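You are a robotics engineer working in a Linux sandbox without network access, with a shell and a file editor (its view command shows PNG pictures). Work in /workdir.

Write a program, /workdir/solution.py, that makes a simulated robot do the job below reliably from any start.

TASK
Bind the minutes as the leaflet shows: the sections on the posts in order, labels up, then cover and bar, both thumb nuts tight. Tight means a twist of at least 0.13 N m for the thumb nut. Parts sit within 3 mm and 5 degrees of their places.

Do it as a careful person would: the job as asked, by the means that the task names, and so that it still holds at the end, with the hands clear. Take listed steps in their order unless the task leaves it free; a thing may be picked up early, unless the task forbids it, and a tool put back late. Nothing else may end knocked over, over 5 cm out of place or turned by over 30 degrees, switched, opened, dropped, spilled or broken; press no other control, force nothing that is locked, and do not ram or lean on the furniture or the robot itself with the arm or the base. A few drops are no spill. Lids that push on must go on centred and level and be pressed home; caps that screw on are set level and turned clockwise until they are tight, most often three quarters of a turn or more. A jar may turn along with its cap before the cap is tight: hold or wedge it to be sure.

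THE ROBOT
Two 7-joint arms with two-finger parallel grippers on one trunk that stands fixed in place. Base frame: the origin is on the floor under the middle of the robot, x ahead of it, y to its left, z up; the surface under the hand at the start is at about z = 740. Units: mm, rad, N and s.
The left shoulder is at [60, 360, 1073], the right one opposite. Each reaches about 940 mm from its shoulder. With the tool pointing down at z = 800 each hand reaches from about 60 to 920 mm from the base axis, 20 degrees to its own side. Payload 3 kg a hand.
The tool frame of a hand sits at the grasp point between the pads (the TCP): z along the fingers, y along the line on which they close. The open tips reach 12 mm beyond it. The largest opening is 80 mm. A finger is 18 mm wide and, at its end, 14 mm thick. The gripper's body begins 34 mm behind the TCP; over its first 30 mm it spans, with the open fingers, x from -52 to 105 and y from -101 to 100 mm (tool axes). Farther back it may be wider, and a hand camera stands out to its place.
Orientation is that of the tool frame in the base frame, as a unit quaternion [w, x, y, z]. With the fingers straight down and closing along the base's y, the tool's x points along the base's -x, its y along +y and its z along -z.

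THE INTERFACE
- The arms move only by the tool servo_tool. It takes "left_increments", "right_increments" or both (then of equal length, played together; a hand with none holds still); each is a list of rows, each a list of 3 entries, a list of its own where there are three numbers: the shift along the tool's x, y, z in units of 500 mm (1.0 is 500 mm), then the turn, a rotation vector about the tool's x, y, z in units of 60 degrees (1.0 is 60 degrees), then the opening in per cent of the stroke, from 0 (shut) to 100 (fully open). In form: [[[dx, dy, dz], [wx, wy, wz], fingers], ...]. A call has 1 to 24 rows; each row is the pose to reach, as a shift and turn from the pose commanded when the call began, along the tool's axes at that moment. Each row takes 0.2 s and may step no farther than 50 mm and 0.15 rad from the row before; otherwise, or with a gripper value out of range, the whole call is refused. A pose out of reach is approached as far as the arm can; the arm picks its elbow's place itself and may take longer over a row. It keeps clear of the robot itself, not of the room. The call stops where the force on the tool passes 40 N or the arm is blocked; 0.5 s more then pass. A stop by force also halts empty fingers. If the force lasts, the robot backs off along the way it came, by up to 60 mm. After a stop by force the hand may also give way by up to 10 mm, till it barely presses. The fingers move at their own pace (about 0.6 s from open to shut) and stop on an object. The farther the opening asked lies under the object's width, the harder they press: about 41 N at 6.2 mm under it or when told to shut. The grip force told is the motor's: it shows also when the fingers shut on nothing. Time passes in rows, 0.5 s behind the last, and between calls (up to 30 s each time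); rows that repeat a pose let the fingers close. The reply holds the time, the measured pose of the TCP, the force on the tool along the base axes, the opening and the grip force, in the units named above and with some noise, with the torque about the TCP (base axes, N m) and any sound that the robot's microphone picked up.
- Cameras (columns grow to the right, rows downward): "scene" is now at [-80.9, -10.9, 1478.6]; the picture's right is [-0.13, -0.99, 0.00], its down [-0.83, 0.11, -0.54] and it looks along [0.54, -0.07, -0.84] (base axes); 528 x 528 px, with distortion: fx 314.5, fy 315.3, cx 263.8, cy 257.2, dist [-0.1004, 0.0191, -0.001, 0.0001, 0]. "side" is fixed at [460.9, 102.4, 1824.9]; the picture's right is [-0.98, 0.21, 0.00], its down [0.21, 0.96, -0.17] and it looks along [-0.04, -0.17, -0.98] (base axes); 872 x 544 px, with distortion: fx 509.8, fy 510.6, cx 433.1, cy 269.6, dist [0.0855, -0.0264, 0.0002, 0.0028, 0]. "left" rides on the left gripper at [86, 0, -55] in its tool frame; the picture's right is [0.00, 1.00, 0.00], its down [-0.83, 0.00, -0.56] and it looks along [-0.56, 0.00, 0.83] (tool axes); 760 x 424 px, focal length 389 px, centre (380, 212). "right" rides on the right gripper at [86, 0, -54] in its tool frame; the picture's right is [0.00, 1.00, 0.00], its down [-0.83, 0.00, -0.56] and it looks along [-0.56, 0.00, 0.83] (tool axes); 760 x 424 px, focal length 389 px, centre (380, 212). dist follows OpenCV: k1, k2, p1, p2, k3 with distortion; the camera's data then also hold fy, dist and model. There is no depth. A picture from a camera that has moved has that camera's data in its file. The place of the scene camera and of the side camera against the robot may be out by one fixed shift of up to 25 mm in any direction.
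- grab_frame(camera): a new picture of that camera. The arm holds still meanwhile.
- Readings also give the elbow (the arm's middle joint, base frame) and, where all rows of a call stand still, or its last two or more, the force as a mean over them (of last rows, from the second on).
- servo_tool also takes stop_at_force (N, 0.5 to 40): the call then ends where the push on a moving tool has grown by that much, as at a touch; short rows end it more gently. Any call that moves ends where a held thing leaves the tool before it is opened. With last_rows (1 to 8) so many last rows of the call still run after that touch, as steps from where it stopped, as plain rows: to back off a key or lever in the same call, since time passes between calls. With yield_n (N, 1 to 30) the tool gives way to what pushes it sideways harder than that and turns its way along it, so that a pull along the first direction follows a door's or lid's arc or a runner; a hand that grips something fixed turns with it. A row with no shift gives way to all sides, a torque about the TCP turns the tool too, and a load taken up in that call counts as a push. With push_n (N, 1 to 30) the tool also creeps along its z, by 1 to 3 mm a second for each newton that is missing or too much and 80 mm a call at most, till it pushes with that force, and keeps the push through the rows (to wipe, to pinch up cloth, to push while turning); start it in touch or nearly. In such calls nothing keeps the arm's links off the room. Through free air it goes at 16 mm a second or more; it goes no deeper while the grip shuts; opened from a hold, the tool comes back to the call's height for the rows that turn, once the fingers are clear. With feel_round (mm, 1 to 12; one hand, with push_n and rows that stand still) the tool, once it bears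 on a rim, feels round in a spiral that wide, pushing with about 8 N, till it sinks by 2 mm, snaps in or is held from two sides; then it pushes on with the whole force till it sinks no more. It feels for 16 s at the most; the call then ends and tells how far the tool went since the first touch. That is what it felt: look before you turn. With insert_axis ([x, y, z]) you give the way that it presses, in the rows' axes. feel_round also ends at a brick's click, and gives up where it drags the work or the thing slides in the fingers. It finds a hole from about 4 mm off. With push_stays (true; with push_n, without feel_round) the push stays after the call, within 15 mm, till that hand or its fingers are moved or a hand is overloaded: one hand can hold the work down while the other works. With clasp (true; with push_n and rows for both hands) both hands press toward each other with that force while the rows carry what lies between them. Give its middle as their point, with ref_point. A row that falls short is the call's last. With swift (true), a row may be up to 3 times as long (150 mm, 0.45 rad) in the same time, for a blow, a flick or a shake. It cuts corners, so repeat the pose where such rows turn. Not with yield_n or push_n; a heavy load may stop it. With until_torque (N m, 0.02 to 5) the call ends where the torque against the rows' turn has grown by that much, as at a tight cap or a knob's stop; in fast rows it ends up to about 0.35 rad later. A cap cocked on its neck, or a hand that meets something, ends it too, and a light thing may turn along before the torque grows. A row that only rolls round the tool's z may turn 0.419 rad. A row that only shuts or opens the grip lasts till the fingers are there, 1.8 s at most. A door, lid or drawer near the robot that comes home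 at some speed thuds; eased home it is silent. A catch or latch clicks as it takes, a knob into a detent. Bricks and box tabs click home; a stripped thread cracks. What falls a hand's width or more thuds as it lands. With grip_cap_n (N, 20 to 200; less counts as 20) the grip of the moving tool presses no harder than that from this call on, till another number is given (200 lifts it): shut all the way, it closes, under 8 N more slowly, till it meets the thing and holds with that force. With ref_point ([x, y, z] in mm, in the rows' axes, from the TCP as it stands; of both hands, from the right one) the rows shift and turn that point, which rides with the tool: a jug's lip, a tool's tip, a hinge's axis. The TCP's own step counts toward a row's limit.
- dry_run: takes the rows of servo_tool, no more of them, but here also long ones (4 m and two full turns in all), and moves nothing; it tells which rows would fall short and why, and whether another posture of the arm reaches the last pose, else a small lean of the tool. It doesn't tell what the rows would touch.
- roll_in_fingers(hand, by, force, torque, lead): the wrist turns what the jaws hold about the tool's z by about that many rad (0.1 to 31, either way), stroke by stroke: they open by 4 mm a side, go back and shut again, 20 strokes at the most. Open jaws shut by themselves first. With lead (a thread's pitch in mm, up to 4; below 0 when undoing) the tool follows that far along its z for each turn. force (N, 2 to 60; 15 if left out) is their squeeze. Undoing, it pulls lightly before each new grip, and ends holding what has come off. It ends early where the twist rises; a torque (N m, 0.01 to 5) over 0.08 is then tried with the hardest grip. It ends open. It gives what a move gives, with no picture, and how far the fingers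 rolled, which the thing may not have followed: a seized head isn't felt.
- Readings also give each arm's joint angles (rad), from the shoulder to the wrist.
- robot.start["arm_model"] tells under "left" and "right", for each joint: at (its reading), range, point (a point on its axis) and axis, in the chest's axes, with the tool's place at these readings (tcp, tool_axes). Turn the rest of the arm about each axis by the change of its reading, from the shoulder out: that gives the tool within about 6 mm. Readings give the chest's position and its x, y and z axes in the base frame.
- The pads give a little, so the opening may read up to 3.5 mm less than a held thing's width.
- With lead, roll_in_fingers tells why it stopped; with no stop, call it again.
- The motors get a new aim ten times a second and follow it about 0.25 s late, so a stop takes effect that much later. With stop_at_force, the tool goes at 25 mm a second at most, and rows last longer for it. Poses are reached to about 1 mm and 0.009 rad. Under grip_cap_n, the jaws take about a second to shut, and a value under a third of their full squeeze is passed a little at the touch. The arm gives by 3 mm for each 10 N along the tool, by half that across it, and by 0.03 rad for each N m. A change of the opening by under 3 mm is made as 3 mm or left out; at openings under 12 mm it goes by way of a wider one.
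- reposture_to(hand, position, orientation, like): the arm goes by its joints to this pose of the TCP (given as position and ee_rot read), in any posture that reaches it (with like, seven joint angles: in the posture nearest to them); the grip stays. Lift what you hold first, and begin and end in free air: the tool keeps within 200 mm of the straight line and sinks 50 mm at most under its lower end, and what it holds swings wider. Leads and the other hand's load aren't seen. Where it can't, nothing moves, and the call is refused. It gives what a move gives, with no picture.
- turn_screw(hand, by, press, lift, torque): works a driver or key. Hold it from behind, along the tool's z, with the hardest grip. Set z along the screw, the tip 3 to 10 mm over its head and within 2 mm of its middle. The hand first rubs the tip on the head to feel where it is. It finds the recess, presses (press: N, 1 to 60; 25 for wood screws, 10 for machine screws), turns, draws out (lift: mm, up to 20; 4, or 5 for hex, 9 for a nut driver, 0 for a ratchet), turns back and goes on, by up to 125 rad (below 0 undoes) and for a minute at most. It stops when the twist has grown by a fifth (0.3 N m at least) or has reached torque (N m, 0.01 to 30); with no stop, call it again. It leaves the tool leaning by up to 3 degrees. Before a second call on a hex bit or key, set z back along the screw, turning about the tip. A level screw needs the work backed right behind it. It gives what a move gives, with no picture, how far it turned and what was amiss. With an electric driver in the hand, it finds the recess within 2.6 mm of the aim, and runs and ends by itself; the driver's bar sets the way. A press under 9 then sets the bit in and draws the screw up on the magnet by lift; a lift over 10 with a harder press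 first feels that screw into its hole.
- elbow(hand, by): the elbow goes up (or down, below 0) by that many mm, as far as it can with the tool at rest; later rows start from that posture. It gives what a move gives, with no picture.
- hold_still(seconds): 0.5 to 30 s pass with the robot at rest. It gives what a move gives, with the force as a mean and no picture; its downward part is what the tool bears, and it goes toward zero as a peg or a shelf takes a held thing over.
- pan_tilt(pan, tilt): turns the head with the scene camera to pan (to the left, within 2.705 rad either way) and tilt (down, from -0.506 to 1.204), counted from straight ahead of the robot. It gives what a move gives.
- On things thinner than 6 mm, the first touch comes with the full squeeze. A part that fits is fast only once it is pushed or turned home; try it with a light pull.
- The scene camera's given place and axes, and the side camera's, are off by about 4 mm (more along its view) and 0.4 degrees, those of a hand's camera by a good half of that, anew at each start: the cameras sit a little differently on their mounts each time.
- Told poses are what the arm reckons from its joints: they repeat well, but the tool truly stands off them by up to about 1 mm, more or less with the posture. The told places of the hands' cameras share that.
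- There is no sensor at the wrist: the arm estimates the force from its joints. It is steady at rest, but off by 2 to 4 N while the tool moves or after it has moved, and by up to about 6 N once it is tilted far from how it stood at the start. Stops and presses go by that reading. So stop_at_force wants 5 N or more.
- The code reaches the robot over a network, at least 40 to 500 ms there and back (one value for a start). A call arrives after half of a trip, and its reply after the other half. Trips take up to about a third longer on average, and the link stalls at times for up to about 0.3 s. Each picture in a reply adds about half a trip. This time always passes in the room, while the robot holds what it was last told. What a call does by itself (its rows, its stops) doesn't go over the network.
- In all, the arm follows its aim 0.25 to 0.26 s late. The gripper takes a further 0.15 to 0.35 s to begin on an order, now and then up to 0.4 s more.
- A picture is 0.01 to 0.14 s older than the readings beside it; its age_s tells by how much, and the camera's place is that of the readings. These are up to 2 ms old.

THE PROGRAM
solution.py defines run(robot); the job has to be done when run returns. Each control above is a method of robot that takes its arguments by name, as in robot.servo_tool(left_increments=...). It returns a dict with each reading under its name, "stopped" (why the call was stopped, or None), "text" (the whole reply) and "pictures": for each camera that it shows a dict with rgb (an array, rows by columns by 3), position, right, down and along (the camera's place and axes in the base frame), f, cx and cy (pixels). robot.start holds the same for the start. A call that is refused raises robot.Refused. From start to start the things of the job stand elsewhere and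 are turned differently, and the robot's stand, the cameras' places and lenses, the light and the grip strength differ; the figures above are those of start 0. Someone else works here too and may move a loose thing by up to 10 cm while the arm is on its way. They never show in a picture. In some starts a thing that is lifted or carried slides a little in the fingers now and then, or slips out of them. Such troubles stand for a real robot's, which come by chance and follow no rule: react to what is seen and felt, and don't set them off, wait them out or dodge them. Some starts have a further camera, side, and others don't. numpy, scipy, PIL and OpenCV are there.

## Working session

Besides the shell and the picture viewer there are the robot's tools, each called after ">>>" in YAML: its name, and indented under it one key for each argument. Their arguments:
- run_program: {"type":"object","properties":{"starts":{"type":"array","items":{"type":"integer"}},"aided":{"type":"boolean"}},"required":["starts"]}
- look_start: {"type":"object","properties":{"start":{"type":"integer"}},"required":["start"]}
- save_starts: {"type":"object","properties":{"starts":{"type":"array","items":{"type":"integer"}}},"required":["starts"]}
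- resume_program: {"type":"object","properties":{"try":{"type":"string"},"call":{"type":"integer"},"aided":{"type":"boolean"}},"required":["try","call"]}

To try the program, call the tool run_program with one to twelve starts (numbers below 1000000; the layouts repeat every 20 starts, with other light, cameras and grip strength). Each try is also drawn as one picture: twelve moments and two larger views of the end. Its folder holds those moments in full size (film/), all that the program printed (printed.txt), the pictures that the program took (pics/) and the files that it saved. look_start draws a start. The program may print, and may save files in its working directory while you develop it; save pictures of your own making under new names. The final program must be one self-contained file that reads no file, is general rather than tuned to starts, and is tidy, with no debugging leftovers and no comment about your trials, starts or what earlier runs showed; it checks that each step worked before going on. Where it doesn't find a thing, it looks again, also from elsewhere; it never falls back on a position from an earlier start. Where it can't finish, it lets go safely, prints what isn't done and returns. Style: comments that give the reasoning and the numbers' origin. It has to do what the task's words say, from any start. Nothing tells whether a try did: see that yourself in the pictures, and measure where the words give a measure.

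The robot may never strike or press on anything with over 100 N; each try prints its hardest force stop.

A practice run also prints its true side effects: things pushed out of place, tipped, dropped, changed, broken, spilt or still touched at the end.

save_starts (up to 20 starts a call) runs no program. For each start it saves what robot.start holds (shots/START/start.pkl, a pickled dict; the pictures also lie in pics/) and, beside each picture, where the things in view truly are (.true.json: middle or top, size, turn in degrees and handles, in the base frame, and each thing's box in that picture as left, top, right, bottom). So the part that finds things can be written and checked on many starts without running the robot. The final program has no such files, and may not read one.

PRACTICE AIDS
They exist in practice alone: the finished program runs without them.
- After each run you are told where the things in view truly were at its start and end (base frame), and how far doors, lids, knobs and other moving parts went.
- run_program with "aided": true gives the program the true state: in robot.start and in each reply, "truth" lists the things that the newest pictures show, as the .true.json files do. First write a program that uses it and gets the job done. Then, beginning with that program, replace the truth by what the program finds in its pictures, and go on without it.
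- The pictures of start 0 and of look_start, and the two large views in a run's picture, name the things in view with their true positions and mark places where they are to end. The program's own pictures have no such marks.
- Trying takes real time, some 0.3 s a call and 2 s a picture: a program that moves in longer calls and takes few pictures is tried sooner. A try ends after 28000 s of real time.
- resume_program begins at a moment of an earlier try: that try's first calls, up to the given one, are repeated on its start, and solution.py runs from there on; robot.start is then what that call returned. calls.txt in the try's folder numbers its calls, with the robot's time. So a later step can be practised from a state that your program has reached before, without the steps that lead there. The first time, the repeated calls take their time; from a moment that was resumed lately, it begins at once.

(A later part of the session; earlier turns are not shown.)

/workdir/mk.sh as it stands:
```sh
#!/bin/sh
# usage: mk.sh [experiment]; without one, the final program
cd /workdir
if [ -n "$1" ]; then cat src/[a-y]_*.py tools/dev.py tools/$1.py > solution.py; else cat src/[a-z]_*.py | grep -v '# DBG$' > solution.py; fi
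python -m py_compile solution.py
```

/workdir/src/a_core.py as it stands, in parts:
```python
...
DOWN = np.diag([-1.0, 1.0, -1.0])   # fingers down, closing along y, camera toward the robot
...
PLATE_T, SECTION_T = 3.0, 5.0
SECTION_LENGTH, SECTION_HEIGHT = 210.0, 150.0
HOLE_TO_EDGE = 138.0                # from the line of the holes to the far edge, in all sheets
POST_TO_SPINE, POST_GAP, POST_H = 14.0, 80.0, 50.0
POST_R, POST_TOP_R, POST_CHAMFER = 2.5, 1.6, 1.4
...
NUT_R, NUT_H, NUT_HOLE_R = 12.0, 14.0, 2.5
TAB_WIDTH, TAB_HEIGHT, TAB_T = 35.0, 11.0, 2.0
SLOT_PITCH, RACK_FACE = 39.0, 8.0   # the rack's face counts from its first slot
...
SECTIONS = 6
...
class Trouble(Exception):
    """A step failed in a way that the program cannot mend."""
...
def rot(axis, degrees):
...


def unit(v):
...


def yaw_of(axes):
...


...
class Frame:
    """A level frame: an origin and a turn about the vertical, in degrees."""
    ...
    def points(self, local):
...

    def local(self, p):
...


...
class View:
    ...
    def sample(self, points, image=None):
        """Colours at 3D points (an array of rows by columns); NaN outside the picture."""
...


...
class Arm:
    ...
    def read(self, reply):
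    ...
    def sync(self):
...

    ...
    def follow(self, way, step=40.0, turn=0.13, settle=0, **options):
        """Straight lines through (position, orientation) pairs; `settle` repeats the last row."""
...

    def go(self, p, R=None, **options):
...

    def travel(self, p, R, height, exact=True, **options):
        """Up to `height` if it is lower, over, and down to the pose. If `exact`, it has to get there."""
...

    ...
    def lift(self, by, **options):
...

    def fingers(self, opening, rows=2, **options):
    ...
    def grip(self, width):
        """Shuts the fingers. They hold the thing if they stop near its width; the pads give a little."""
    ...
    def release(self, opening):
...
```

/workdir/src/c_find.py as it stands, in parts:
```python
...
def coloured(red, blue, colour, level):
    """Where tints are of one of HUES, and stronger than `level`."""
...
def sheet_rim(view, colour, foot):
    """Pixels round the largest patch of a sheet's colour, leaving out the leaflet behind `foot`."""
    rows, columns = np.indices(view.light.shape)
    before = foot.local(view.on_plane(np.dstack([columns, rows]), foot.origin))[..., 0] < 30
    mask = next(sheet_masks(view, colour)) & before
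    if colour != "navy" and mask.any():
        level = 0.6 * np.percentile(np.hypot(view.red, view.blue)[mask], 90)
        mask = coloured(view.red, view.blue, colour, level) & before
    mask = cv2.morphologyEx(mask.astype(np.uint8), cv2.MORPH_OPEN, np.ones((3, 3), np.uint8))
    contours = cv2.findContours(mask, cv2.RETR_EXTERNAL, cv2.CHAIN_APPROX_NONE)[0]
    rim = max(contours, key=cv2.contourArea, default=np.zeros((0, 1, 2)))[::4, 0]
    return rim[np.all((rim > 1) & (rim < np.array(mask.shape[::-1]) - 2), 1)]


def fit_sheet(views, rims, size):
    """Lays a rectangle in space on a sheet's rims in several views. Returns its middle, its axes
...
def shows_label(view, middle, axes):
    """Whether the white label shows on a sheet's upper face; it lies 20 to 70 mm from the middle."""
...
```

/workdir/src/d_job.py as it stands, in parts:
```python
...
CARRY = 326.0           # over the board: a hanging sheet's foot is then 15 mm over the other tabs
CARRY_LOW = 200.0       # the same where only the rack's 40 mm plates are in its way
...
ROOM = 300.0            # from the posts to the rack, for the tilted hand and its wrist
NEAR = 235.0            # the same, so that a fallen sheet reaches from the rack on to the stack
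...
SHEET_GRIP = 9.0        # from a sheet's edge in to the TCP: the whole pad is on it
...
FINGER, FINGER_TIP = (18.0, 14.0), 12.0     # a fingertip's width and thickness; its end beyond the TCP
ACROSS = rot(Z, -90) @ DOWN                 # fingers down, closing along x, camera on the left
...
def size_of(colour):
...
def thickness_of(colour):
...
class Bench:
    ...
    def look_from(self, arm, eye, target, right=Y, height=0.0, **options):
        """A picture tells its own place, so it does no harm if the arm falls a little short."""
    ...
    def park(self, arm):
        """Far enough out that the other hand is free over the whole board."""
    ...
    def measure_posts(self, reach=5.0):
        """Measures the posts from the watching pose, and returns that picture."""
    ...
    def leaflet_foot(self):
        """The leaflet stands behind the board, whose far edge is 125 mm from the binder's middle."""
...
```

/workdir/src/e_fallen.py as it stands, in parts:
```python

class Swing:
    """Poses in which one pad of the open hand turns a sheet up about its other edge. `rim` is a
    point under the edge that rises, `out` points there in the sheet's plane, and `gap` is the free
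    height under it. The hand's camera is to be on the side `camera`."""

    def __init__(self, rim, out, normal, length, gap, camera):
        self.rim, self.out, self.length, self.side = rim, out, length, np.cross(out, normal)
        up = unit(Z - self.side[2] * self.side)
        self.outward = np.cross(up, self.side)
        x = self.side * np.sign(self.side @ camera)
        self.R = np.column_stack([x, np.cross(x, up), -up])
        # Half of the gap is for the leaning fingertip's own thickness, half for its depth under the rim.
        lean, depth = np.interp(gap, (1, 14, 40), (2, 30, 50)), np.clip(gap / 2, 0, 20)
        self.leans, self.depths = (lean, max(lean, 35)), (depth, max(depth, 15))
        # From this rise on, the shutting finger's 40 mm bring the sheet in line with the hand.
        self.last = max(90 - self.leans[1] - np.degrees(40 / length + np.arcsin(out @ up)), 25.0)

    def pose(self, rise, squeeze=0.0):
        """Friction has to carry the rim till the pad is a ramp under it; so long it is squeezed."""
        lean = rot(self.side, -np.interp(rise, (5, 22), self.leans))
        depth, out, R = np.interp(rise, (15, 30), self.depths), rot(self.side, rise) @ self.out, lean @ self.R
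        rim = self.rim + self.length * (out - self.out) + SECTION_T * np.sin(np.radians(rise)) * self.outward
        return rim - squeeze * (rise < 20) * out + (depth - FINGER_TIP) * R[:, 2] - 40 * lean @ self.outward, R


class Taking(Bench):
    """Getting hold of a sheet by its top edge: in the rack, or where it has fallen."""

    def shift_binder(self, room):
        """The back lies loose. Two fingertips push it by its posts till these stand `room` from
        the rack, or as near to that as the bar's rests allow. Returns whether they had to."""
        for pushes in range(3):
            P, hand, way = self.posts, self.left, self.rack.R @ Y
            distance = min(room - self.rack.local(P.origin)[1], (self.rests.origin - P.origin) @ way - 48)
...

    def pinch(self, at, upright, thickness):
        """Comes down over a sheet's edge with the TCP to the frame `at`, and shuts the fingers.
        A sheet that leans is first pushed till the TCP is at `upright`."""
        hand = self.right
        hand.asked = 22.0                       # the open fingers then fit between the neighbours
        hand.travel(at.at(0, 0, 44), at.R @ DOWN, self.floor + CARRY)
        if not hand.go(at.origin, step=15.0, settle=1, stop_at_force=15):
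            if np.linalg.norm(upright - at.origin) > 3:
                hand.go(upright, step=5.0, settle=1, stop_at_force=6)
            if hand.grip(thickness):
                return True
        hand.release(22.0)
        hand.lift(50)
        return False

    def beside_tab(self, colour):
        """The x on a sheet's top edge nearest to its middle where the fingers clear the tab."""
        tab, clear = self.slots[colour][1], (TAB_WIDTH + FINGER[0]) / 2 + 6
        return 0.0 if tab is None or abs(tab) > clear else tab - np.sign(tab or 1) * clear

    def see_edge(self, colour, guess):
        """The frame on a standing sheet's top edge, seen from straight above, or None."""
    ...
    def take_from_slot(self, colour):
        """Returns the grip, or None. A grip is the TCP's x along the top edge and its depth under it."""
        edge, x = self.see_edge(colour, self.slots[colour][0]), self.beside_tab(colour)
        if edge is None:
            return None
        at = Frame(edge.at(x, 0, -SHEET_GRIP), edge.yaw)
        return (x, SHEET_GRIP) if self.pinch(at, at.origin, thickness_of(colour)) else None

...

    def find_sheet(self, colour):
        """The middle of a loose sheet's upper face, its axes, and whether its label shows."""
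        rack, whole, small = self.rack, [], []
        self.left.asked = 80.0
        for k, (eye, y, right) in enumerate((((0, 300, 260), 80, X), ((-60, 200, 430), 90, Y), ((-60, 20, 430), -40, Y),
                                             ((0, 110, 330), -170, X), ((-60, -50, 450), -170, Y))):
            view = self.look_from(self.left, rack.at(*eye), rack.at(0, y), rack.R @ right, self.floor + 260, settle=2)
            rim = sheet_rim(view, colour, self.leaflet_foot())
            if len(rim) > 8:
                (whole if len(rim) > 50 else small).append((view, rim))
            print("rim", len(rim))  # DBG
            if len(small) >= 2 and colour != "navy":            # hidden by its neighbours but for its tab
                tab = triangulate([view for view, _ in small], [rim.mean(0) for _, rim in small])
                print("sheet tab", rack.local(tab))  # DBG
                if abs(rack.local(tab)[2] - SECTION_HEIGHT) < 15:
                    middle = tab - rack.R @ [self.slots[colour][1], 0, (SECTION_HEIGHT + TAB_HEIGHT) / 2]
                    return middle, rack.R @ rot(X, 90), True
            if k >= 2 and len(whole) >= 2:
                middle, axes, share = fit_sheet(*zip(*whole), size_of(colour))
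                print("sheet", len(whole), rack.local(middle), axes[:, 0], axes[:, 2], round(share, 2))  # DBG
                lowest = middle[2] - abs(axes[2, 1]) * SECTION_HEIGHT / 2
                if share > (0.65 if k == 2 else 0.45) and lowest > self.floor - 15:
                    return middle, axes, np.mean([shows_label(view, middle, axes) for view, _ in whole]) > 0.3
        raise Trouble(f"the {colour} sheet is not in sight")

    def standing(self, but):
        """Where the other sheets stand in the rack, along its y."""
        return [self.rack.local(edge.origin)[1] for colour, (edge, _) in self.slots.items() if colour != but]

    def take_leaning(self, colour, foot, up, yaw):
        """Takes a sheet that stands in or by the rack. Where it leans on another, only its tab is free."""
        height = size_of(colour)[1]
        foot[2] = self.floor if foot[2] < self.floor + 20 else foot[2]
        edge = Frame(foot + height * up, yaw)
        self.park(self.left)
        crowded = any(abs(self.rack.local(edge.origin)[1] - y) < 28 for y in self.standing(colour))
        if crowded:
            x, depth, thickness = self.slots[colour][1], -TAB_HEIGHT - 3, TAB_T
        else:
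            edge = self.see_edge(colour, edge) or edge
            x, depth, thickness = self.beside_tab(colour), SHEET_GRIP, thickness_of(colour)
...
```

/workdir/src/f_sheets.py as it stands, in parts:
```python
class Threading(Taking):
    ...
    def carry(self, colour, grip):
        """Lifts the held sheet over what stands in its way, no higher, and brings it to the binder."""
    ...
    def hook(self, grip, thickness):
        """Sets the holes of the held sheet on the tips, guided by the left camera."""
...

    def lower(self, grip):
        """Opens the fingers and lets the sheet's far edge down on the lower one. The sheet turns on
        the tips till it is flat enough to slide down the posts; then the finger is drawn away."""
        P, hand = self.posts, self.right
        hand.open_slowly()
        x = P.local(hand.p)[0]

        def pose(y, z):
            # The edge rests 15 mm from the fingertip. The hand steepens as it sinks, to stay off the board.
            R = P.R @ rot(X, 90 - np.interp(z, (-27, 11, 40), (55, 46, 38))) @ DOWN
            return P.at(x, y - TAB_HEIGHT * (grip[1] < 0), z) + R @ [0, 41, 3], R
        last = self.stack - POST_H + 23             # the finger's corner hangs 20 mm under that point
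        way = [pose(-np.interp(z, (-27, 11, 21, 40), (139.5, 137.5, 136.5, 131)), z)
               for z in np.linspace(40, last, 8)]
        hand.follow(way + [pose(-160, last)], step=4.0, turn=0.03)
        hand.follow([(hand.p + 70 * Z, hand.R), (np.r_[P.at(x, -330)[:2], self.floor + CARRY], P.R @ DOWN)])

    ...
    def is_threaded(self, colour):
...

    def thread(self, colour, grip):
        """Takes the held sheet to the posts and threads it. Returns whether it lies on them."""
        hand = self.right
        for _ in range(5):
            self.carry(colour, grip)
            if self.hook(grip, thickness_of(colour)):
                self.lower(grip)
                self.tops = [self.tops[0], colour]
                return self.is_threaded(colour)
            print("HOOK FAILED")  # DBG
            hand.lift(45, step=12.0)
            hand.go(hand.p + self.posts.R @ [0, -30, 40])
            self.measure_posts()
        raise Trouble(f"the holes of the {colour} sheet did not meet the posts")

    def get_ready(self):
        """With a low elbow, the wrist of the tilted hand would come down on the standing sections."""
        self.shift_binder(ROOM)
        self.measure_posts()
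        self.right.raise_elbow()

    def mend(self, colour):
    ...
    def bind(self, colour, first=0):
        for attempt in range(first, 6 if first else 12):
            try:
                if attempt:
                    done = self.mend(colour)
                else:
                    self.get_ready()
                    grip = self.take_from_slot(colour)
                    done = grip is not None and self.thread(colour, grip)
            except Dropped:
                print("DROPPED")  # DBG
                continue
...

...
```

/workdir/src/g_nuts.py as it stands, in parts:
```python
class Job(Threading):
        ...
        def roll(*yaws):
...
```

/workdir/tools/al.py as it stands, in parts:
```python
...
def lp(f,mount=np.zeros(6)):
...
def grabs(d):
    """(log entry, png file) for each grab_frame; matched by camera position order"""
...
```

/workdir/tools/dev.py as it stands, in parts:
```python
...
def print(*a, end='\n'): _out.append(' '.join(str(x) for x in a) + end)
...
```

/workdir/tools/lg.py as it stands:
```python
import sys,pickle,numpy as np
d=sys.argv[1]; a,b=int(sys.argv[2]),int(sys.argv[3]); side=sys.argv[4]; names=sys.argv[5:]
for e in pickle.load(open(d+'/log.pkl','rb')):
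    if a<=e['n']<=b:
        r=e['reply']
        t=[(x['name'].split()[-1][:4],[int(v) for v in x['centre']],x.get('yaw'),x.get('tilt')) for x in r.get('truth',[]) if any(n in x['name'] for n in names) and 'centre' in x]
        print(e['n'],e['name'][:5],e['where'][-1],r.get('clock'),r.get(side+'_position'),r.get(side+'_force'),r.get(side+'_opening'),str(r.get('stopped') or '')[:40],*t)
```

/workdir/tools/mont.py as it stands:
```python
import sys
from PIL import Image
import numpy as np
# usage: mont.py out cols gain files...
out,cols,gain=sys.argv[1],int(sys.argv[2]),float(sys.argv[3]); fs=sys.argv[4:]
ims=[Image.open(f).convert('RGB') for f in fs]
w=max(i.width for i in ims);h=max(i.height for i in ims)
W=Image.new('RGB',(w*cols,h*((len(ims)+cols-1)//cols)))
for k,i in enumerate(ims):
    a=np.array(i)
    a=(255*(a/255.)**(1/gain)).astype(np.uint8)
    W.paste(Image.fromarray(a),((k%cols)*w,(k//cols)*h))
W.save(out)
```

```bash
cd /workdir && python tools/lg.py runs/052_start115 12 45 right purple | cut -c1-220; grep -v '^rim\|^posts' runs/052_start115/out.txt | head -20
```

```text
12 servo reach_under 260.9 [497.3, -164.4, 946.2] [-2.0, -0.4, 1.0] 79.3  ('sect', [602, -163, 910], 87.0, 175)
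13 servo reach_under 264.1 [521.8, -166.4, 924.1] [-0.5, -0.6, 0.4] 79.3  ('sect', [602, -163, 910], 87.0, 175)
14 servo reach_under 265.3 [521.9, -166.3, 925.0] [-1.4, -0.2, -0.2] 79.3  ('sect', [602, -163, 910], 87.0, 175)
15 servo tip_up 266.9 [530.3, -166.8, 925.1] [-2.0, -2.5, 0.9] 79.3  ('sect', [602, -163, 910], 87.0, 175)
16 servo tip_up 272.4 [533.3, -165.0, 980.0] [-0.7, 0.4, 1.0] 79.6  ('sect', [606, -163, 931], 87.0, 166)
17 servo tip_up 277.8 [554.0, -163.5, 1044.8] [0.3, 0.2, 0.7] 79.3  ('sect', [624, -159, 912], 87.0, 180)
18 servo grip 280.0 [554.0, -163.5, 1044.8] [0.3, 0.2, 0.7] 0.0  ('sect', [624, -159, 912], 87.0, 180)
19 servo release 282.0 [554.0, -163.5, 1044.8] [0.3, 0.2, 0.8] 80.1  ('sect', [624, -159, 912], 87.0, 180)
20 servo tip_up 283.7 [533.6, -162.2, 1114.2] [-0.7, -1.3, -0.2] 80.1  ('sect', [624, -159, 912], 87.0, 180)
21 servo release 284.9 [533.8, -162.0, 1114.8] [-0.8, -1.3, 0.4] 80.1  ('sect', [624, -159, 912], 87.0, 180)
22 servo park 288.7 [419.9, -468.6, 1120.4] [-0.2, -1.1, 0.5] 80.1  ('sect', [624, -159, 912], 87.0, 180)
23 servo look_from 292.8 [420.1, -468.3, 1120.4] [0.1, 0.8, -0.8] 80.1  ('sect', [624, -159, 912], 87.0, 180)
24 grab_ look_from None None None None  ('sect', [624, -159, 912], 87.0, 180)
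25 servo look_from 297.6 [420.1, -468.3, 1120.5] [0.2, 1.3, -1.2] 80.1  ('sect', [624, -159, 912], 87.0, 180)
26 grab_ look_from None None None None  ('sect', [624, -159, 912], 87.0, 180)
27 servo look_from 300.1 [420.1, -468.2, 1120.5] [0.3, 1.0, -1.0] 80.1  ('sect', [624, -159, 912], 87.0, 180)
28 grab_ look_from None None None None  ('sect', [624, -159, 912], 87.0, 180)
29 servo look_from 304.4 [420.0, -468.3, 1120.4] [1.4, 1.1, 0.0] 80.1  ('sect', [624, -159, 912], 87.0, 180)
30 servo look_from 305.6 [420.1, -468.3, 1120.4] [1.5, 1.1, 0.1] 80.1  ('sect', [624, -159, 912], 87.0, 180)
31 grab_ look_from None None None None  ('sect', [624, -159, 912], 87.0, 180)
32 servo mend 309.5 [420.0, -468.4, 1120.5] [0.1, -0.7, -0.8] 80.1  ('sect', [624, -159, 912], 87.0, 180)
33 grab_ mend None None None None  ('sect', [624, -159, 912], 87.0, 180)
34 servo park 314.6 [420.1, -468.2, 1120.5] [0.1, 1.3, -0.4] 80.1  ('sect', [624, -159, 912], 87.0, 180)
35 servo reach_under 319.1 [518.0, -158.9, 957.6] [-0.5, 0.4, -0.2] 80.1  ('sect', [624, -159, 912], 87.0, 180)
36 servo reach_under 322.3 [542.5, -161.2, 936.0] [-0.8, -1.0, 1.5] 80.1  ('sect', [624, -159, 912], 87.0, 180)
37 servo reach_under 323.5 [542.3, -161.2, 936.9] [-0.6, -1.2, 0.8] 80.1  ('sect', [624, -159, 912], 87.0, 180)
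38 servo tip_up 325.1 [551.4, -161.6, 936.9] [-2.0, -1.0, -0.4] 80.1  ('sect', [624, -159, 912], 87.0, 180)
39 servo tip_up 330.5 [558.8, -161.6, 991.5] [0.0, -2.0, 2.0] 80.1  ('sect', [646, -158, 912], 86.0, 180)
40 servo tip_up 334.8 [575.7, -162.2, 1037.4] [-1.9, -1.0, 1.2] 80.1  ('sect', [646, -158, 912], 86.0, 180)
41 servo grip 336.8 [575.6, -162.3, 1037.4] [-1.9, -0.7, 1.1] 0.0  ('sect', [646, -158, 912], 86.0, 180)
42 servo release 338.8 [575.6, -162.3, 1037.4] [-1.9, -0.8, 1.1] 80.1  ('sect', [646, -158, 912], 86.0, 180)
43 servo tip_up 340.4 [556.1, -161.1, 1107.1] [0.6, -0.5, 0.8] 80.1  ('sect', [646, -158, 912], 86.0, 180)
44 servo release 341.6 [556.1, -161.0, 1107.3] [0.4, -0.5, 1.0] 80.1  ('sect', [646, -158, 912], 86.0, 180)
45 servo park 345.5 [420.2, -468.2, 1121.2] [0.0, -0.2, -0.8] 80.1  ('sect', [646, -158, 912], 86.0, 180)
state (np.float64(3.192753475866897), '/workdir/runs/044_start115/drop_purple.pkl')
sheet 2 [ -3.3  -81.76 164.63] [ 1.   -0.05  0.08] [-0.08  0.04  1.  ] 0.73
label up False
down [-7.77  0.49 -0.79] [-0.5 -0.6  0.4] (np.float64(50.0), np.float64(50.0)) (np.float64(20.0), np.float64(20.0))
touch None [0.73 0.09 0.21] [-2.  -2.5  0.9]
tipped 80.1 [0.3 0.2 0.8]
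sheet 2 [ 15.19 -78.03 152.16] [ 0.96 -0.08 -0.27] [0.28 0.08 0.96] 0.54
sheet 3 [ 18.47 -77.11 166.89] [ 1.   -0.06 -0.01] [0.01 0.   1.  ] 0.72
label up False
down [-8.05  0.43 -0.79] [-0.8 -1.   1.5] (np.float64(50.0), np.float64(50.0)) (np.float64(20.0), np.float64(20.0))
touch None [0.85 0.03 0.11] [-2.  -1.  -0.4]
tipped 80.1 [-1.9 -0.8  1.1]
sheet 2 [ 31.24 -76.3  148.  ] [ 0.91 -0.13 -0.4 ] [0.41 0.1  0.91] 0.49
sheet 3 [-14.02 -73.88 166.48] [ 1.   -0.04  0.03] [-0.03  0.01  1.  ] 0.58
label up False
down [-7.89  1.08 -0.68] [-0.7 -0.3  1.3] (np.float64(50.0), np.float64(50.0)) (np.float64(20.0), np.float64(20.0))
touch None [ 0.21  0.78 -0.08] [-2.1 -1.4  0.9]
tipped 80.1 [-3.4 -0.8  0.3]
sheet 2 [ 31.18 -76.74 147.83] [ 0.91 -0.13 -0.4 ] [0.41 0.11 0.91] 0.48
sheet 3 [-13.92 -74.31 165.96] [ 1.   -0.04  0.03] [-0.03  0.01  1.  ] 0.58
```

>>> resume_program:
  try: "044_start126"
  call: 123
  aided: true

```text
start 126: the program ran to its end; ended at 236 s after 13 calls; force stops 0; side effects: none; picture: runs/053_start126/film.png
truly, at the start (base frame, mm): orange section middle [458.0, -318.0, 829.0], turned 31.0 degrees; purple section middle [458.0, -435.0, 829.0], turned 31.0 degrees; blue section middle [458.0, -240.0, 829.0], turned 30.0 degrees; green section middle [458.0, -357.0, 829.0], turned 30.0 degrees; yellow section middle [458.0, -279.0, 829.0], turned 29.0 degrees; red section middle [458.0, -396.0, 829.0], turned 29.0 degrees; binder cover middle [458.0, -474.0, 825.0], turned -45.0 degrees; clamp bar middle [468.0, 110.0, 763.0], turned -90.0 degrees; thumb nut middle [573.0, 180.0, 756.0], turned -161.0 degrees; thumb nut middle [557.0, 43.0, 756.0], turned -68.0 degrees; binder back middle [473.0, -80.0, 774.0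], turned -90.0 degrees; binding board middle [438.0, -100.0, 764.0], turned -90.0 degrees; binder leaflet middle [741.0, 5.0, 873.0], turned -92.0 degrees
truly, at the end (base frame, mm): orange section middle [472.0, -7.0, 755.0], turned -91.0 degrees; purple section middle [459.0, -369.0, 829.0], turned 90.0 degrees; blue section middle [458.0, -240.0, 829.0], turned 42.0 degrees; green section middle [458.0, -355.0, 830.0], turned 90.0 degrees; yellow section middle [458.0, -279.0, 829.0], turned 41.0 degrees; red section middle [458.0, -396.0, 829.0], turned 41.0 degrees; binder cover middle [458.0, -474.0, 825.0], turned -37.0 degrees; clamp bar middle [468.0, 110.0, 763.0], turned -90.0 degrees; thumb nut middle [573.0, 180.0, 756.0], turned -161.0 degrees; thumb nut middle [468.0, 209.0, 756.0], turned -69.0 degrees; binding board middle [438.0, -100.0, 764.0], turned -90.0 degrees; white lead middle [544.0, -690.0, 743.0]; white plug middle [635.0, -654.0, 747.0], turned -90.0 degrees; white plug middle [635.0, -726.0, 747.0], turned -90.0 degrees


FAILED at call 13 obot.n)
  File "solution.py", line 1198, in bind
  File "solution.py", line 1181, in mend
  File "solution.py", line 949, in find_sheet
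    raise Trouble(f"the {colour} sheet is not in sight")
<run_path>.Trouble: the purple sheet is not in sight
```

```bash
cd /workdir && grep -v '^  ' runs/053_start126/out.txt | head -20; python tools/mont.py tmp/m.png 2 1.3 $(ls runs/053_start126/pics/*left.png | head -6)
```

```text
state (np.float64(2.3127703046682697), '/workdir/runs/044_start126/drop_purple.pkl')
rim 0
rim 0
rim 71
rim 0
rim 33
FAILED at call 13 obot.n)
<run_path>.Trouble: the purple sheet is not in sight
```

View /workdir/tmp/m.png

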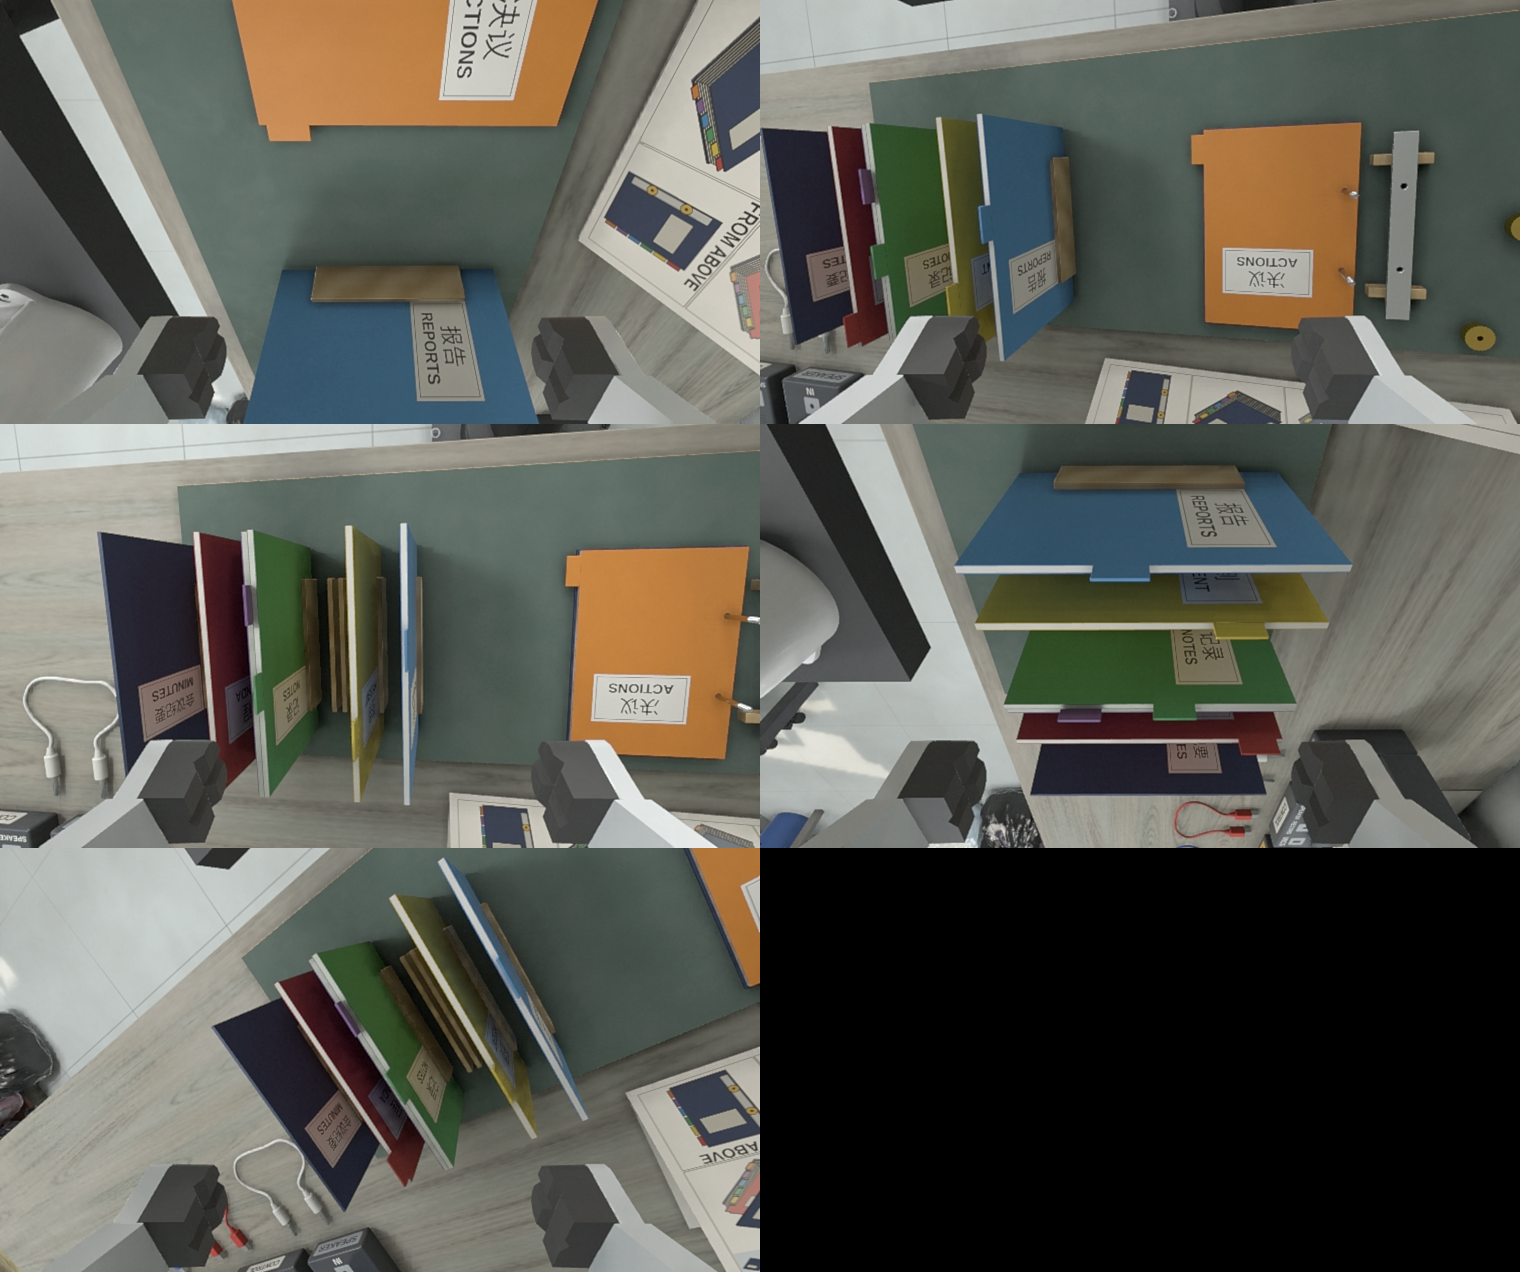

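```bash
cd /workdir && python - <<'E'
p='src/c_find.py'; s=open(p).read()
s=s.replace('''    rim = max(contours, key=cv2.contourArea, default=np.zeros((0, 1, 2)))[::4, 0]
    return rim[np.all((rim > 1) & (rim < np.array(mask.shape[::-1]) - 2), 1)]
''','''    rim = max(contours, key=cv2.contourArea, default=np.zeros((0, 1, 2), int))[::4, 0]
    return rim[ndimage.binary_erosion(before, iterations=3)[rim[:, 1], rim[:, 0]]]     # not where it is cut off


def find_tab(views, colour, rack, x):
    """The middle of a standing section's tab, sought along the rack near `x`, and how sure that is.
    All views show the colour there; beside it, at least one does not."""
    xs, ys = x + np.arange(-50.0, 51.0, 2.0), np.arange(-SECTIONS * SLOT_PITCH - 40, 61.0)
    grid = rack.points(np.dstack(np.broadcast_arrays(xs, ys[:, None], SECTION_HEIGHT + TAB_HEIGHT - 3)))
    seen = np.ma.masked_invalid([view.sample(grid, coloured(view.red, view.blue, colour, 0.25).astype(np.float32))
                                 for view in views])
    most, every = (ndimage.uniform_filter(m.filled(0) * (seen.count(0) > 1), (1, int(TAB_WIDTH / 2)))
                   for m in (seen.mean(0), seen.min(0)))
    score = most - np.max([np.roll(every, by, (0, 1)) for by in ((12, 0), (-12, 0), (0, 18), (0, -18))], 0)
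    i, j = np.unravel_index(np.argmax(score), score.shape)
    return grid[i, j], score[i, j]
''')
open(p,'w').write(s)
E
cat > tools/t_tab.py <<'E'
import sys; sys.path.insert(0,'/workdir/tools')
from al import *
def state(d):
    return None
def cases():
    for d in sorted(glob.glob('/workdir/runs/0[3-9]*')):
        if not os.path.exists(d+'/log.pkl'): continue
        try: G=grabs(d)
        except Exception as e: continue
        cur=[]
        for e,f in G:
            if 'find_sheet' in e['where']: cur.append((e,f))
            elif cur: yield d,cur; cur=[]
        if cur: yield d,cur
import hashlib
seen=set()
for d,cur in cases():
    tr={t['name']:t for e,f in cur for t in e['reply'].get('truth',[])}
    B=tr.get('binding board')
    if B is None or len(cur)<3: continue
    rack=Frame([B['centre'][0]+20,B['centre'][1]-140,749],B['yaw']+90)
    if abs(rack.yaw)>1: continue
    key=tuple(tuple(np.round(t['centre'],-1)) for n,t in sorted(tr.items()) if 'section' in n)
    if key in seen: continue
    seen.add(key)
    V=[lp(f) for e,f in cur]
    out=[]
    for c,x in (('orange',-86),('purple',-52),('blue',-17),('green',17),('yellow',52),('red',86)):
        t=tr.get(c+' section')
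        if t is None: continue
        p,sc=find_tab(V,c,rack,x); l=rack.local(p); m=rack.local(t['centre'])
        up=abs(t['tilt']-90)<15
        if up or sc>0.35: out.append(f"{c[0]}{'' if up else '!'+str(t['tilt'])} {sc:.2f} {l[0]-x-m[0]:.0f},{l[1]-m[1]-72*np.sin(np.radians(t['tilt']-90)):.0f}")
    print(d[-12:],len(V),' | '.join(out))
E
python tools/t_tab.py 2>&1 | tail -50
```

```text
034_start107 3 o!0 0.50 22,-208 | b 0.67 -50,44 | g 0.77 6,14 | y 0.68 -14,11 | r 0.64 -34,25
034_start107 3 o!0 0.50 24,-210 | b 0.67 -50,50 | g 0.81 8,13 | y 0.66 -4,5 | r 0.82 -38,25
034_start107 3 o!0 0.50 23,-142 | b 0.67 -50,45 | g 0.74 8,13 | y 0.73 -14,10 | r 0.79 -34,23
s/035_start8 3 o!177 0.50 26,-296 | p 0.00 -50,-79 | b 0.92 -2,11 | g 0.70 8,11 | y 0.61 -6,3 | r 0.87 -50,5
s/035_start8 3 o!177 0.50 25,-285 | p 0.00 -50,-79 | b 0.91 -2,10 | g 0.70 8,11 | y 0.66 -8,28 | r 0.96 -50,5
s/035_start8 3 o!177 0.50 36,-277 | p 0.21 50,7 | b 0.92 0,9 | g 0.73 8,11 | y 0.65 -4,3 | r 0.90 -50,5
036_start105 3 o!0 1.00 24,-207 | p!0 0.47 -37,-309 | g!180 0.44 39,-357 | y 0.80 -14,21 | r 0.83 -44,12
036_start105 3 o!0 0.98 26,-207 | p!0 0.44 29,-308 | g!168 0.40 -5,-174 | y 0.83 -16,21 | r 0.75 -44,13
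036_start105 3 o!0 0.99 22,-139 | p!0 0.41 35,-241 | g!168 0.52 8,-129 | y 0.83 -50,27 | r 0.74 -48,12
037_start102 4 o!0 0.82 31,-148 | b!0 0.65 35,-272 | g!0 0.57 12,-171 | y!0 0.72 -65,-179
038_start104 3 o!0 0.50 22,-236 | p!0 0.49 33,-284 | b 0.97 -2,2 | g 0.77 4,6 | y 0.84 -18,19 | r 0.82 -50,15
038_start104 4 o!0 0.67 20,-233 | p!0 0.51 10,-303 | b 0.93 -2,0 | g 0.87 -2,7 | y 0.97 -4,-1 | r 0.81 -24,25
039_start106 3 o!2 0.50 18,-30 | p 0.10 40,8 | b 0.96 -2,6 | g 0.81 4,13 | y 0.86 -30,0 | r 1.00 -50,13
039_start106 4 o!0 0.64 36,-266 | p 0.23 50,53 | b 0.90 -2,2 | g 0.90 2,7 | y 0.99 -6,1 | r 1.00 -50,13
040_start106 4 o!0 0.61 37,-264 | p 0.23 16,8 | b 0.89 -2,2 | g 0.90 2,8 | y 0.98 -6,2 | r 1.00 -50,13
042_start100 3 o!0 0.50 36,-226 | p!0 0.40 30,-305 | b!11 0.50 -12,7 | g 0.79 8,11 | y 0.86 -24,26 | r 0.84 -44,12
042_start100 3 o!0 0.50 21,-313 | b!10 0.50 -18,5 | g 0.78 6,9 | y 0.97 -40,-1 | r 0.82 -48,19
042_start100 3 o!0 0.50 21,-215 | b!6 0.50 -15,5 | g 0.78 4,9 | y 0.87 -28,-42 | r 0.82 -46,19
042_start100 4 o!0 0.67 33,-233 | p!0 0.67 -11,-331 | g 0.94 -2,8 | y 0.99 -4,4 | r 0.86 -48,11
044_start115 3 o!180 0.50 35,-313 | p 0.00 -50,-79 | b 0.94 -2,4 | g 0.74 6,8 | y 0.85 -16,20 | r 0.94 -48,9
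044_start115 3 o!177 0.50 26,-303 | p 0.00 -50,-79 | b 0.95 -2,3 | g 0.82 4,8 | y 0.84 -16,20 | r 0.95 -48,9
044_start115 3 o!177 0.50 26,-240 | p 0.00 -50,-79 | b 0.94 -4,3 | g 0.81 4,8 | y 0.86 -14,20 | r 0.96 -48,9
044_start115 4 p!175 0.42 56,-173 | b 0.95 -2,1 | g 0.07 -30,126 | y 0.16 -6,41 | r 0.26 -50,-52
044_start115 3 o!0 0.50 20,-150 | b 0.96 -2,3 | g 0.08 -50,131 | y 0.45 -50,52 | r 0.33 -50,-33
044_start115 3 o!0 0.50 32,-151 | b 0.96 -2,4 | g 0.05 -50,131 | y 0.04 -50,51 | r 0.47 -4,2
044_start115 3 o!0 0.50 20,-150 | b 0.94 0,1 | g 0.06 -20,129 | y 0.23 -49,48 | r 0.48 -2,0
044_start118 3 o!123 1.00 16,-27 | p 0.00 -50,-79 | b 0.94 -4,2 | g 0.67 0,5 | y 0.83 -14,20 | r 0.47 -38,31
044_start118 3 o!124 0.67 15,-36 | p 0.14 -2,-4 | b 0.92 -2,2 | g 0.75 1,3 | y 1.00 -4,-1 | r 0.70 -41,25
044_start118 3 o!126 0.67 17,-38 | p 0.15 -2,-4 | b 0.91 -2,2 | g 0.72 3,0 | y 1.00 -4,0 | r 0.71 -41,25
044_start119 3 o!119 1.00 19,-23 | p 0.00 -50,-79 | b 0.92 -4,10 | g 0.68 6,13 | y 0.72 -8,3 | r 0.88 -48,24
044_start119 3 o!120 1.00 20,-29 | p 0.10 -1,8 | b 0.92 -1,5 | g 0.78 5,11 | y 0.80 -41,0 | r 0.47 -37,35
044_start119 3 o!119 1.00 27,-42 | p 0.12 1,4 | b 0.93 1,4 | g 0.84 1,11 | y 0.97 -3,4 | r 0.66 -31,27
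044_start119 3 o!118 0.67 28,-25 | p 0.09 -50,47 | b 0.90 0,3 | g 0.96 0,3 | y 0.98 -2,2 | r 0.93 -43,24
044_start119 3 o!116 0.67 28,-34 | p 0.82 3,13 | b 0.88 2,4 | g 0.96 0,4 | y 0.95 -2,2 | r 0.94 -3,4
044_start119 3 o!115 1.00 26,-43 | p 0.96 3,6 | b 0.93 2,5 | g 0.96 1,2 | y 0.98 -1,4 | r 0.94 -3,3
044_start119 5 o!113 0.60 23,-213 | p 0.90 1,3 | b 0.94 2,2 | g 0.94 0,0 | y 0.94 -18,-12 | r 0.80 -52,-18
044_start126 3 o!177 0.50 44,-355 | p 0.01 -36,39 | b 0.93 -4,3 | g 0.73 28,68 | y 0.85 -30,-44 | r 0.77 -48,-1
044_start126 3 o!177 0.50 41,-294 | p 0.00 -50,-79 | b 0.93 -2,3 | g 0.79 30,66 | y 0.87 -30,-44 | r 0.80 -50,-1
044_start126 5 o!0 0.50 18,-329 | p 1.00 -1,-1 | b 0.96 -2,3 | g 0.96 -2,7 | y 0.95 -4,2 | r 0.65 -22,23
050_start118 3 o!125 0.99 15,-28 | p 0.20 -2,-4 | b 0.94 -2,3 | g 0.72 4,5 | y 0.86 -16,20 | r 0.50 -40,31
052_start115 4 p!180 0.37 12,6 | b 0.75 -50,41 | g 0.06 50,131 | y 0.56 12,37 | r 0.33 -4,-102
```

```bash
cd /workdir && python - <<'E'
p='src/e_fallen.py'; s=open(p).read()
a=s.index("class Swing"); b=s.index("class Taking")
s=s[:a]+'''class Swing:
    """Poses in which one pad of the open hand turns a sheet up about its other long edge. `rim` is
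    a point under the edge that rises, `out` points there in the sheet's plane, and `gap` is the
    free height under it."""

    def __init__(self, rim, out, normal, gap):
        self.rim, self.out, self.side = rim, out, np.cross(out, normal)
        up = unit(Z - self.side[2] * self.side)
        self.outward = np.cross(up, self.side)
        x = -self.side * np.sign(self.side[0])
        self.R = np.column_stack([x, np.cross(x, up), -up])
        # Half of the gap is for the leaning fingertip's own thickness, half for its depth under the rim.
        lean = np.interp(gap, (1, 14, 30, 40, 110), (2, 30, 30, 50, 72))
        self.leans, self.depths = (lean, max(lean, 35)), (min(gap / 2, 15), 15)
        # From this rise on, the shutting finger's 40 mm bring the sheet in line with the hand.
        self.last = max(90 - self.leans[1] - np.degrees(40 / SECTION_HEIGHT + np.arcsin(out @ up)), 1.0)

    def pose(self, rise, squeeze=0.0):
        """Friction has to carry the rim till the pad is a ramp under it; so long it is squeezed."""
        lean = rot(self.side, -np.interp(rise, (5, 22), self.leans))
        depth, out, R = np.interp(rise, (15, 30), self.depths), rot(self.side, rise) @ self.out, lean @ self.R
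        rim = self.rim + SECTION_HEIGHT * (out - self.out) + SECTION_T * np.sin(np.radians(rise)) * self.outward
        return rim - squeeze * (rise < 20) * out + (depth - FINGER_TIP) * R[:, 2] - 40 * lean @ self.outward, R


'''+s[b:]
a=s.index("    def pinch("); b=s.index("    def beside_tab")
s=s[:a]+'''    def pinch(self, at, upright, opening=22.0):
        """Comes down over a sheet's edge with the TCP to the frame `at`, and shuts the fingers.
        A sheet that leans is first pushed till the TCP is at `upright`. Open by 22 mm, the fingers
        fit between the neighbours."""
        hand = self.right
        hand.asked = opening
        hand.travel(at.at(0, 0, 44), at.R @ DOWN, self.floor + CARRY)
        if not hand.go(at.origin, step=15.0, settle=1, stop_at_force=15):
            if np.linalg.norm(upright - at.origin) > 3:
                hand.go(upright, step=5.0, settle=1, stop_at_force=6)
            if hand.grip(SECTION_T):
                return True
        hand.release(opening)
        hand.lift(50)
        return False

'''+s[b:]
s=s.replace("self.pinch(at, at.origin, thickness_of(colour))","self.pinch(at, at.origin)")
a=s.index("    def find_sheet")
s=s[:a]+'''    def find_sheet(self, colour):
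        """The middle of a loose sheet's upper face, its axes, and whether its label shows."""
        rack, views, rims, share = self.rack, [], [], 0.0
        self.left.asked = 80.0
        for eye, y, right in (((0, 300, 260), 80, X), ((-60, 200, 430), 90, Y), ((-60, 20, 430), -40, Y),
                              ((0, 110, 330), -170, X), ((-60, -50, 450), -170, Y)):
            views.append(self.look_from(self.left, rack.at(*eye), rack.at(0, y), rack.R @ right,
                                        self.floor + 260, settle=2))
            rims.append(sheet_rim(views[-1], colour, self.leaflet_foot()))
            seen = [(view, rim) for view, rim in zip(views, rims) if len(rim) > 50]
            print("rim", len(rims[-1]))  # DBG
            if len(views) >= 3 and len(seen) >= 2:
                middle, axes, share = fit_sheet(*zip(*seen), size_of(colour))
                share *= middle[2] - abs(axes[2, 1]) * SECTION_HEIGHT / 2 > self.floor - 15
                print("sheet", len(seen), rack.local(middle), axes[:, 0], axes[:, 2], round(share, 2))  # DBG
                if share > 0.7:
                    break
        if share < 0.7 and colour != "navy":                # perhaps hidden by its neighbours but for its tab
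            x = self.slots[colour][1]
            tab, score = find_tab(views, colour, rack, x)
            print("sheet tab", rack.local(tab), score)  # DBG
            if score > 0.75 and (share < 0.45 or axes[2, 2] < 0.2):
                return rack.at(rack.local(tab)[0] - x, rack.local(tab)[1], SECTION_HEIGHT / 2), rack.R @ rot(X, 90), True
        if share < 0.45:
            raise Trouble(f"the {colour} sheet is not in sight")
        return middle, axes, np.mean([shows_label(view, middle, axes) for view, _ in seen]) > 0.3

    def standing(self, but):
        """Where the other sheets stand in the rack, along its y."""
        return [self.rack.local(edge.origin)[1] for colour, (edge, _) in self.slots.items() if colour != but]

    def take_leaning(self, colour, foot, up, yaw):
        """Takes a sheet that stands in or by the rack. Where it leans on another, only its tab is free."""
        height = size_of(colour)[1]
        foot[2] = self.floor if foot[2] < self.floor + 20 else foot[2]
        edge = Frame(foot + height * up, yaw)
        self.park(self.left)
        if any(abs(self.rack.local(edge.origin)[1] - y) < 24 for y in self.standing(colour)):
            x, depth = self.slots[colour][1], -TAB_HEIGHT - 3
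            at = Frame(edge.at(x, 0, -depth), yaw)
            return (x, depth) if self.pinch(at, at.origin, 40.0) else None
        edge, x = self.see_edge(colour, edge) or edge, self.beside_tab(colour)
        strip = (FINGER_TIP + SHEET_GRIP) / 2       # the fingers stand astride the middle of what they reach over
        at = Frame(edge.at(x) - strip * up + (strip - SHEET_GRIP) * Z, edge.yaw)
        upright = edge.at(x) - height * up + (height - SHEET_GRIP) * Z
        return (x, SHEET_GRIP) if self.pinch(at, upright) else None

    def drag(self, sheet, normal, goal):
        """Two fingertips press on a sheet at the frame `sheet`, and take that to the frame `goal`,
        unless it is about there. Returns whether they had to."""
        x, y, _ = goal.local(sheet.origin)
        print("off", np.round([x, y, sheet.yaw - goal.yaw], 1))  # DBG
        if abs(x) < 20 and abs(y) < 10 and abs(sheet.yaw - goal.yaw) < 4:
            return False
        hand, clear = self.left, 10 + FINGER[0] / 2 * abs(normal[1] / normal[2])
        hand.asked = 50.0
        hand.travel(sheet.at(0, 0, FINGER_TIP + clear), sheet.R @ ACROSS, self.floor + CARRY_LOW)
        hand.lift(-25, step=4.0, stop_at_force=5)
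        hand.go(np.r_[goal.origin[:2], hand.p[2]], goal.R @ ACROSS, step=5.0, turn=0.05, push_n=6, stop_at_force=15)
        hand.sync()
        hand.asked = 80.0
        hand.go(hand.p_now + 70 * Z)
        return True

    def tip_up(self, swing, push):
        """One pad pushes a lying sheet, by `push` at most, till its other edge is stopped. Then it
        turns the sheet up, the fingers shut, and the hand rises till the sheet hangs from it.
        Returns whether it holds the sheet."""
        hand, outward, (start, R) = self.right, swing.outward, swing.pose(0)
        self.park(self.left)
        hand.asked = 80.0
        hand.travel(start + 8 * outward - (swing.depths[0] + 10) * R[:, 2], R, self.floor + CARRY, settle=2)
        hand.go(start + 8 * outward - Z, step=3.0, settle=2, stop_at_force=15)
        print("down", hand.p_now - start, hand.force, swing.leans, swing.depths)  # DBG
        over = max(hand.p_now[2] - start[2], 0.0) * Z           # off what the fingertip has met
        hand.go(start + 8 * outward + over, settle=2)
        stopped = hand.go(start - push * outward + over, step=2.0, stop_at_force=8)
        print("touch", stopped and stopped[:30], hand.p_now - start, hand.force)  # DBG
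        swing.rim = swing.rim + over + ((hand.p_now - start) @ outward) * outward
        rises = [rise for rise in (0, 0, 0, 2, 5, 10, 15, 22) if rise < swing.last] + [swing.last]
        hand.follow([swing.pose(rise, 1.2) for rise in rises], step=3.0, turn=0.03)
        if not hand.grip(SECTION_T):
            hand.release(80.0)
        print("tipped", hand.opening, hand.force)  # DBG
        hand.go(hand.p + 20 * outward + 70 * Z, step=15.0)
        hand.go(np.r_[(hand.p + 40 * outward)[:2], max(swing.rim[2] + 180, self.floor + CARRY_LOW)])
        hand.go(hand.p, self.rack.R @ DOWN)
        if outward[1] > 0:                                      # out of the left hand's way
            hand.travel(self.rack.at(0, 25, CARRY), hand.R, self.floor + CARRY)
        return hand.holding

    def take_from_stack(self, colour, middle, axes, label_up):
        """Returns the grip on a sheet that lies on the stack, or None after a step toward it. Its
        foot needs a stop, the posts if its label is up, else the rack, and its top edge has to overhang."""
        P, height, out = self.posts, size_of(colour)[1], axes[:, 1] * (-1 if label_up else 1)
        goal = Frame(P.at(0, -POST_R - 3 - height / 2 if label_up else RACK_FACE - NEAR + height / 2), P.yaw)
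        if self.drag(Frame(middle, yaw_of(axes)), axes[:, 2], goal) or self.shift_binder(ROOM if label_up else NEAR):
            return None
        # The stack's known height tells the rim's better than the pictures do.
        x, foot = self.beside_tab(colour), middle - height / 2 * out
        rim = middle + height / 2 * out - thickness_of(colour) * axes[:, 2] + x * axes[:, 0]
        rise = self.stack * (1 if label_up else height / (-HOLE_TO_EDGE - P.local(foot)[1]))
        rim[2], gap = self.floor + rise, rise if label_up else rise - self.stack
        return (x, SHEET_GRIP) if self.tip_up(Swing(rim, out, axes[:, 2], min(gap, 30.0)), 40.0) else None

    def take_from_top(self, colour, middle, axes):
        """The same for a sheet that lies on the rack's plates, or on the standing sheets."""
        half, x = size_of(colour)[1] / 2, self.beside_tab(colour)
        rim = middle + axes @ [x, half, -thickness_of(colour)]
        face = max(self.standing(colour)) if middle[2] > self.floor + 100 else RACK_FACE
        if self.drag(Frame(middle, yaw_of(axes)), axes[:, 2], Frame(self.rack.at(0, face + 28 - half), self.rack.yaw)):
            return None
        return (x, SHEET_GRIP) if self.tip_up(Swing(rim, axes[:, 1], axes[:, 2], rim[2] - self.floor), 0.0) else None

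    def take_fallen(self, colour, middle, axes, label_up):
        """Returns the grip on a fallen sheet, or None after a step toward it."""
        half, up = size_of(colour)[1] / 2, axes[:, 1] * np.sign(axes[2, 1])
        foot, front = middle - half * up, middle + half * axes[:, 1] - thickness_of(colour) * axes[:, 2]
        if axes[2, 2] < 0.6 and self.rack.local(foot)[1] < 45:
            return self.take_leaning(colour, foot, up, yaw_of(axes))
        if self.posts.local(front)[1] > 10 - HOLE_TO_EDGE and front[2] > self.floor + self.stack - 4:
            return self.take_from_stack(colour, middle, axes, label_up)
        if axes[2, 2] < 0.85 and self.rack.local(foot)[1] >= 45:
            self.shift_binder(HOLE_TO_EDGE + 22)    # it leans like a ladder; the back pushes its foot in
            return None
        return self.take_from_top(colour, middle, axes)
'''
open(p,'w').write(s)

p='src/a_core.py'; s=open(p).read()
s=s.replace("TAB_WIDTH, TAB_HEIGHT, TAB_T = 35.0, 11.0, 2.0","TAB_WIDTH, TAB_HEIGHT = 35.0, 11.0")
open(p,'w').write(s)

p='src/f_sheets.py'; s=open(p).read()
s=s.replace("def lower(self, grip):","def lower(self, back):")
s=s.replace("""then the finger is drawn away.\"\"\"""","""then the finger is drawn away.
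        `back` is for an edge that ends up farther from the posts than a threaded sheet's.\"\"\"""")
s=s.replace("y - TAB_HEIGHT * (grip[1] < 0), z)","y - back, z)")
a=s.index("    def thread("); b=s.index("    def get_ready")
s=s[:a]+'''    def thread(self, colour, grip):
        """Takes the held sheet to the posts and threads it. Returns whether it lies on them."""
        hand = self.right
        for _ in range(3):
            self.carry(colour, grip)
            if self.hook(grip, thickness_of(colour)):
                self.lower(TAB_HEIGHT * (grip[1] < 0))
                self.tops = [self.tops[0], colour]
                return self.is_threaded(colour)
            print("HOOK FAILED")  # DBG
            hand.lift(45, step=12.0)
            hand.go(hand.p + self.posts.R @ [0, -30, 40])
            self.measure_posts()
        # It hangs badly, or upside down: it is laid on the stack, to be taken anew.
        P, R = self.posts, self.posts.R @ rot(X, 45) @ DOWN
        foot = P.at(grip[0], -20, self.stack - POST_H + 10)
        hand.go(foot - (size_of(colour)[1] - grip[1]) * R[:, 2], R, step=12.0, stop_at_force=10)
        self.lower(28.0)
        return False

'''+s[b:]
open(p,'w').write(s)
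E
sed -i 's/6 if first else 12/8 if first else 12/' src/f_sheets.py; ./mk.sh x10 && echo BUILT
```

```text
BUILT
```

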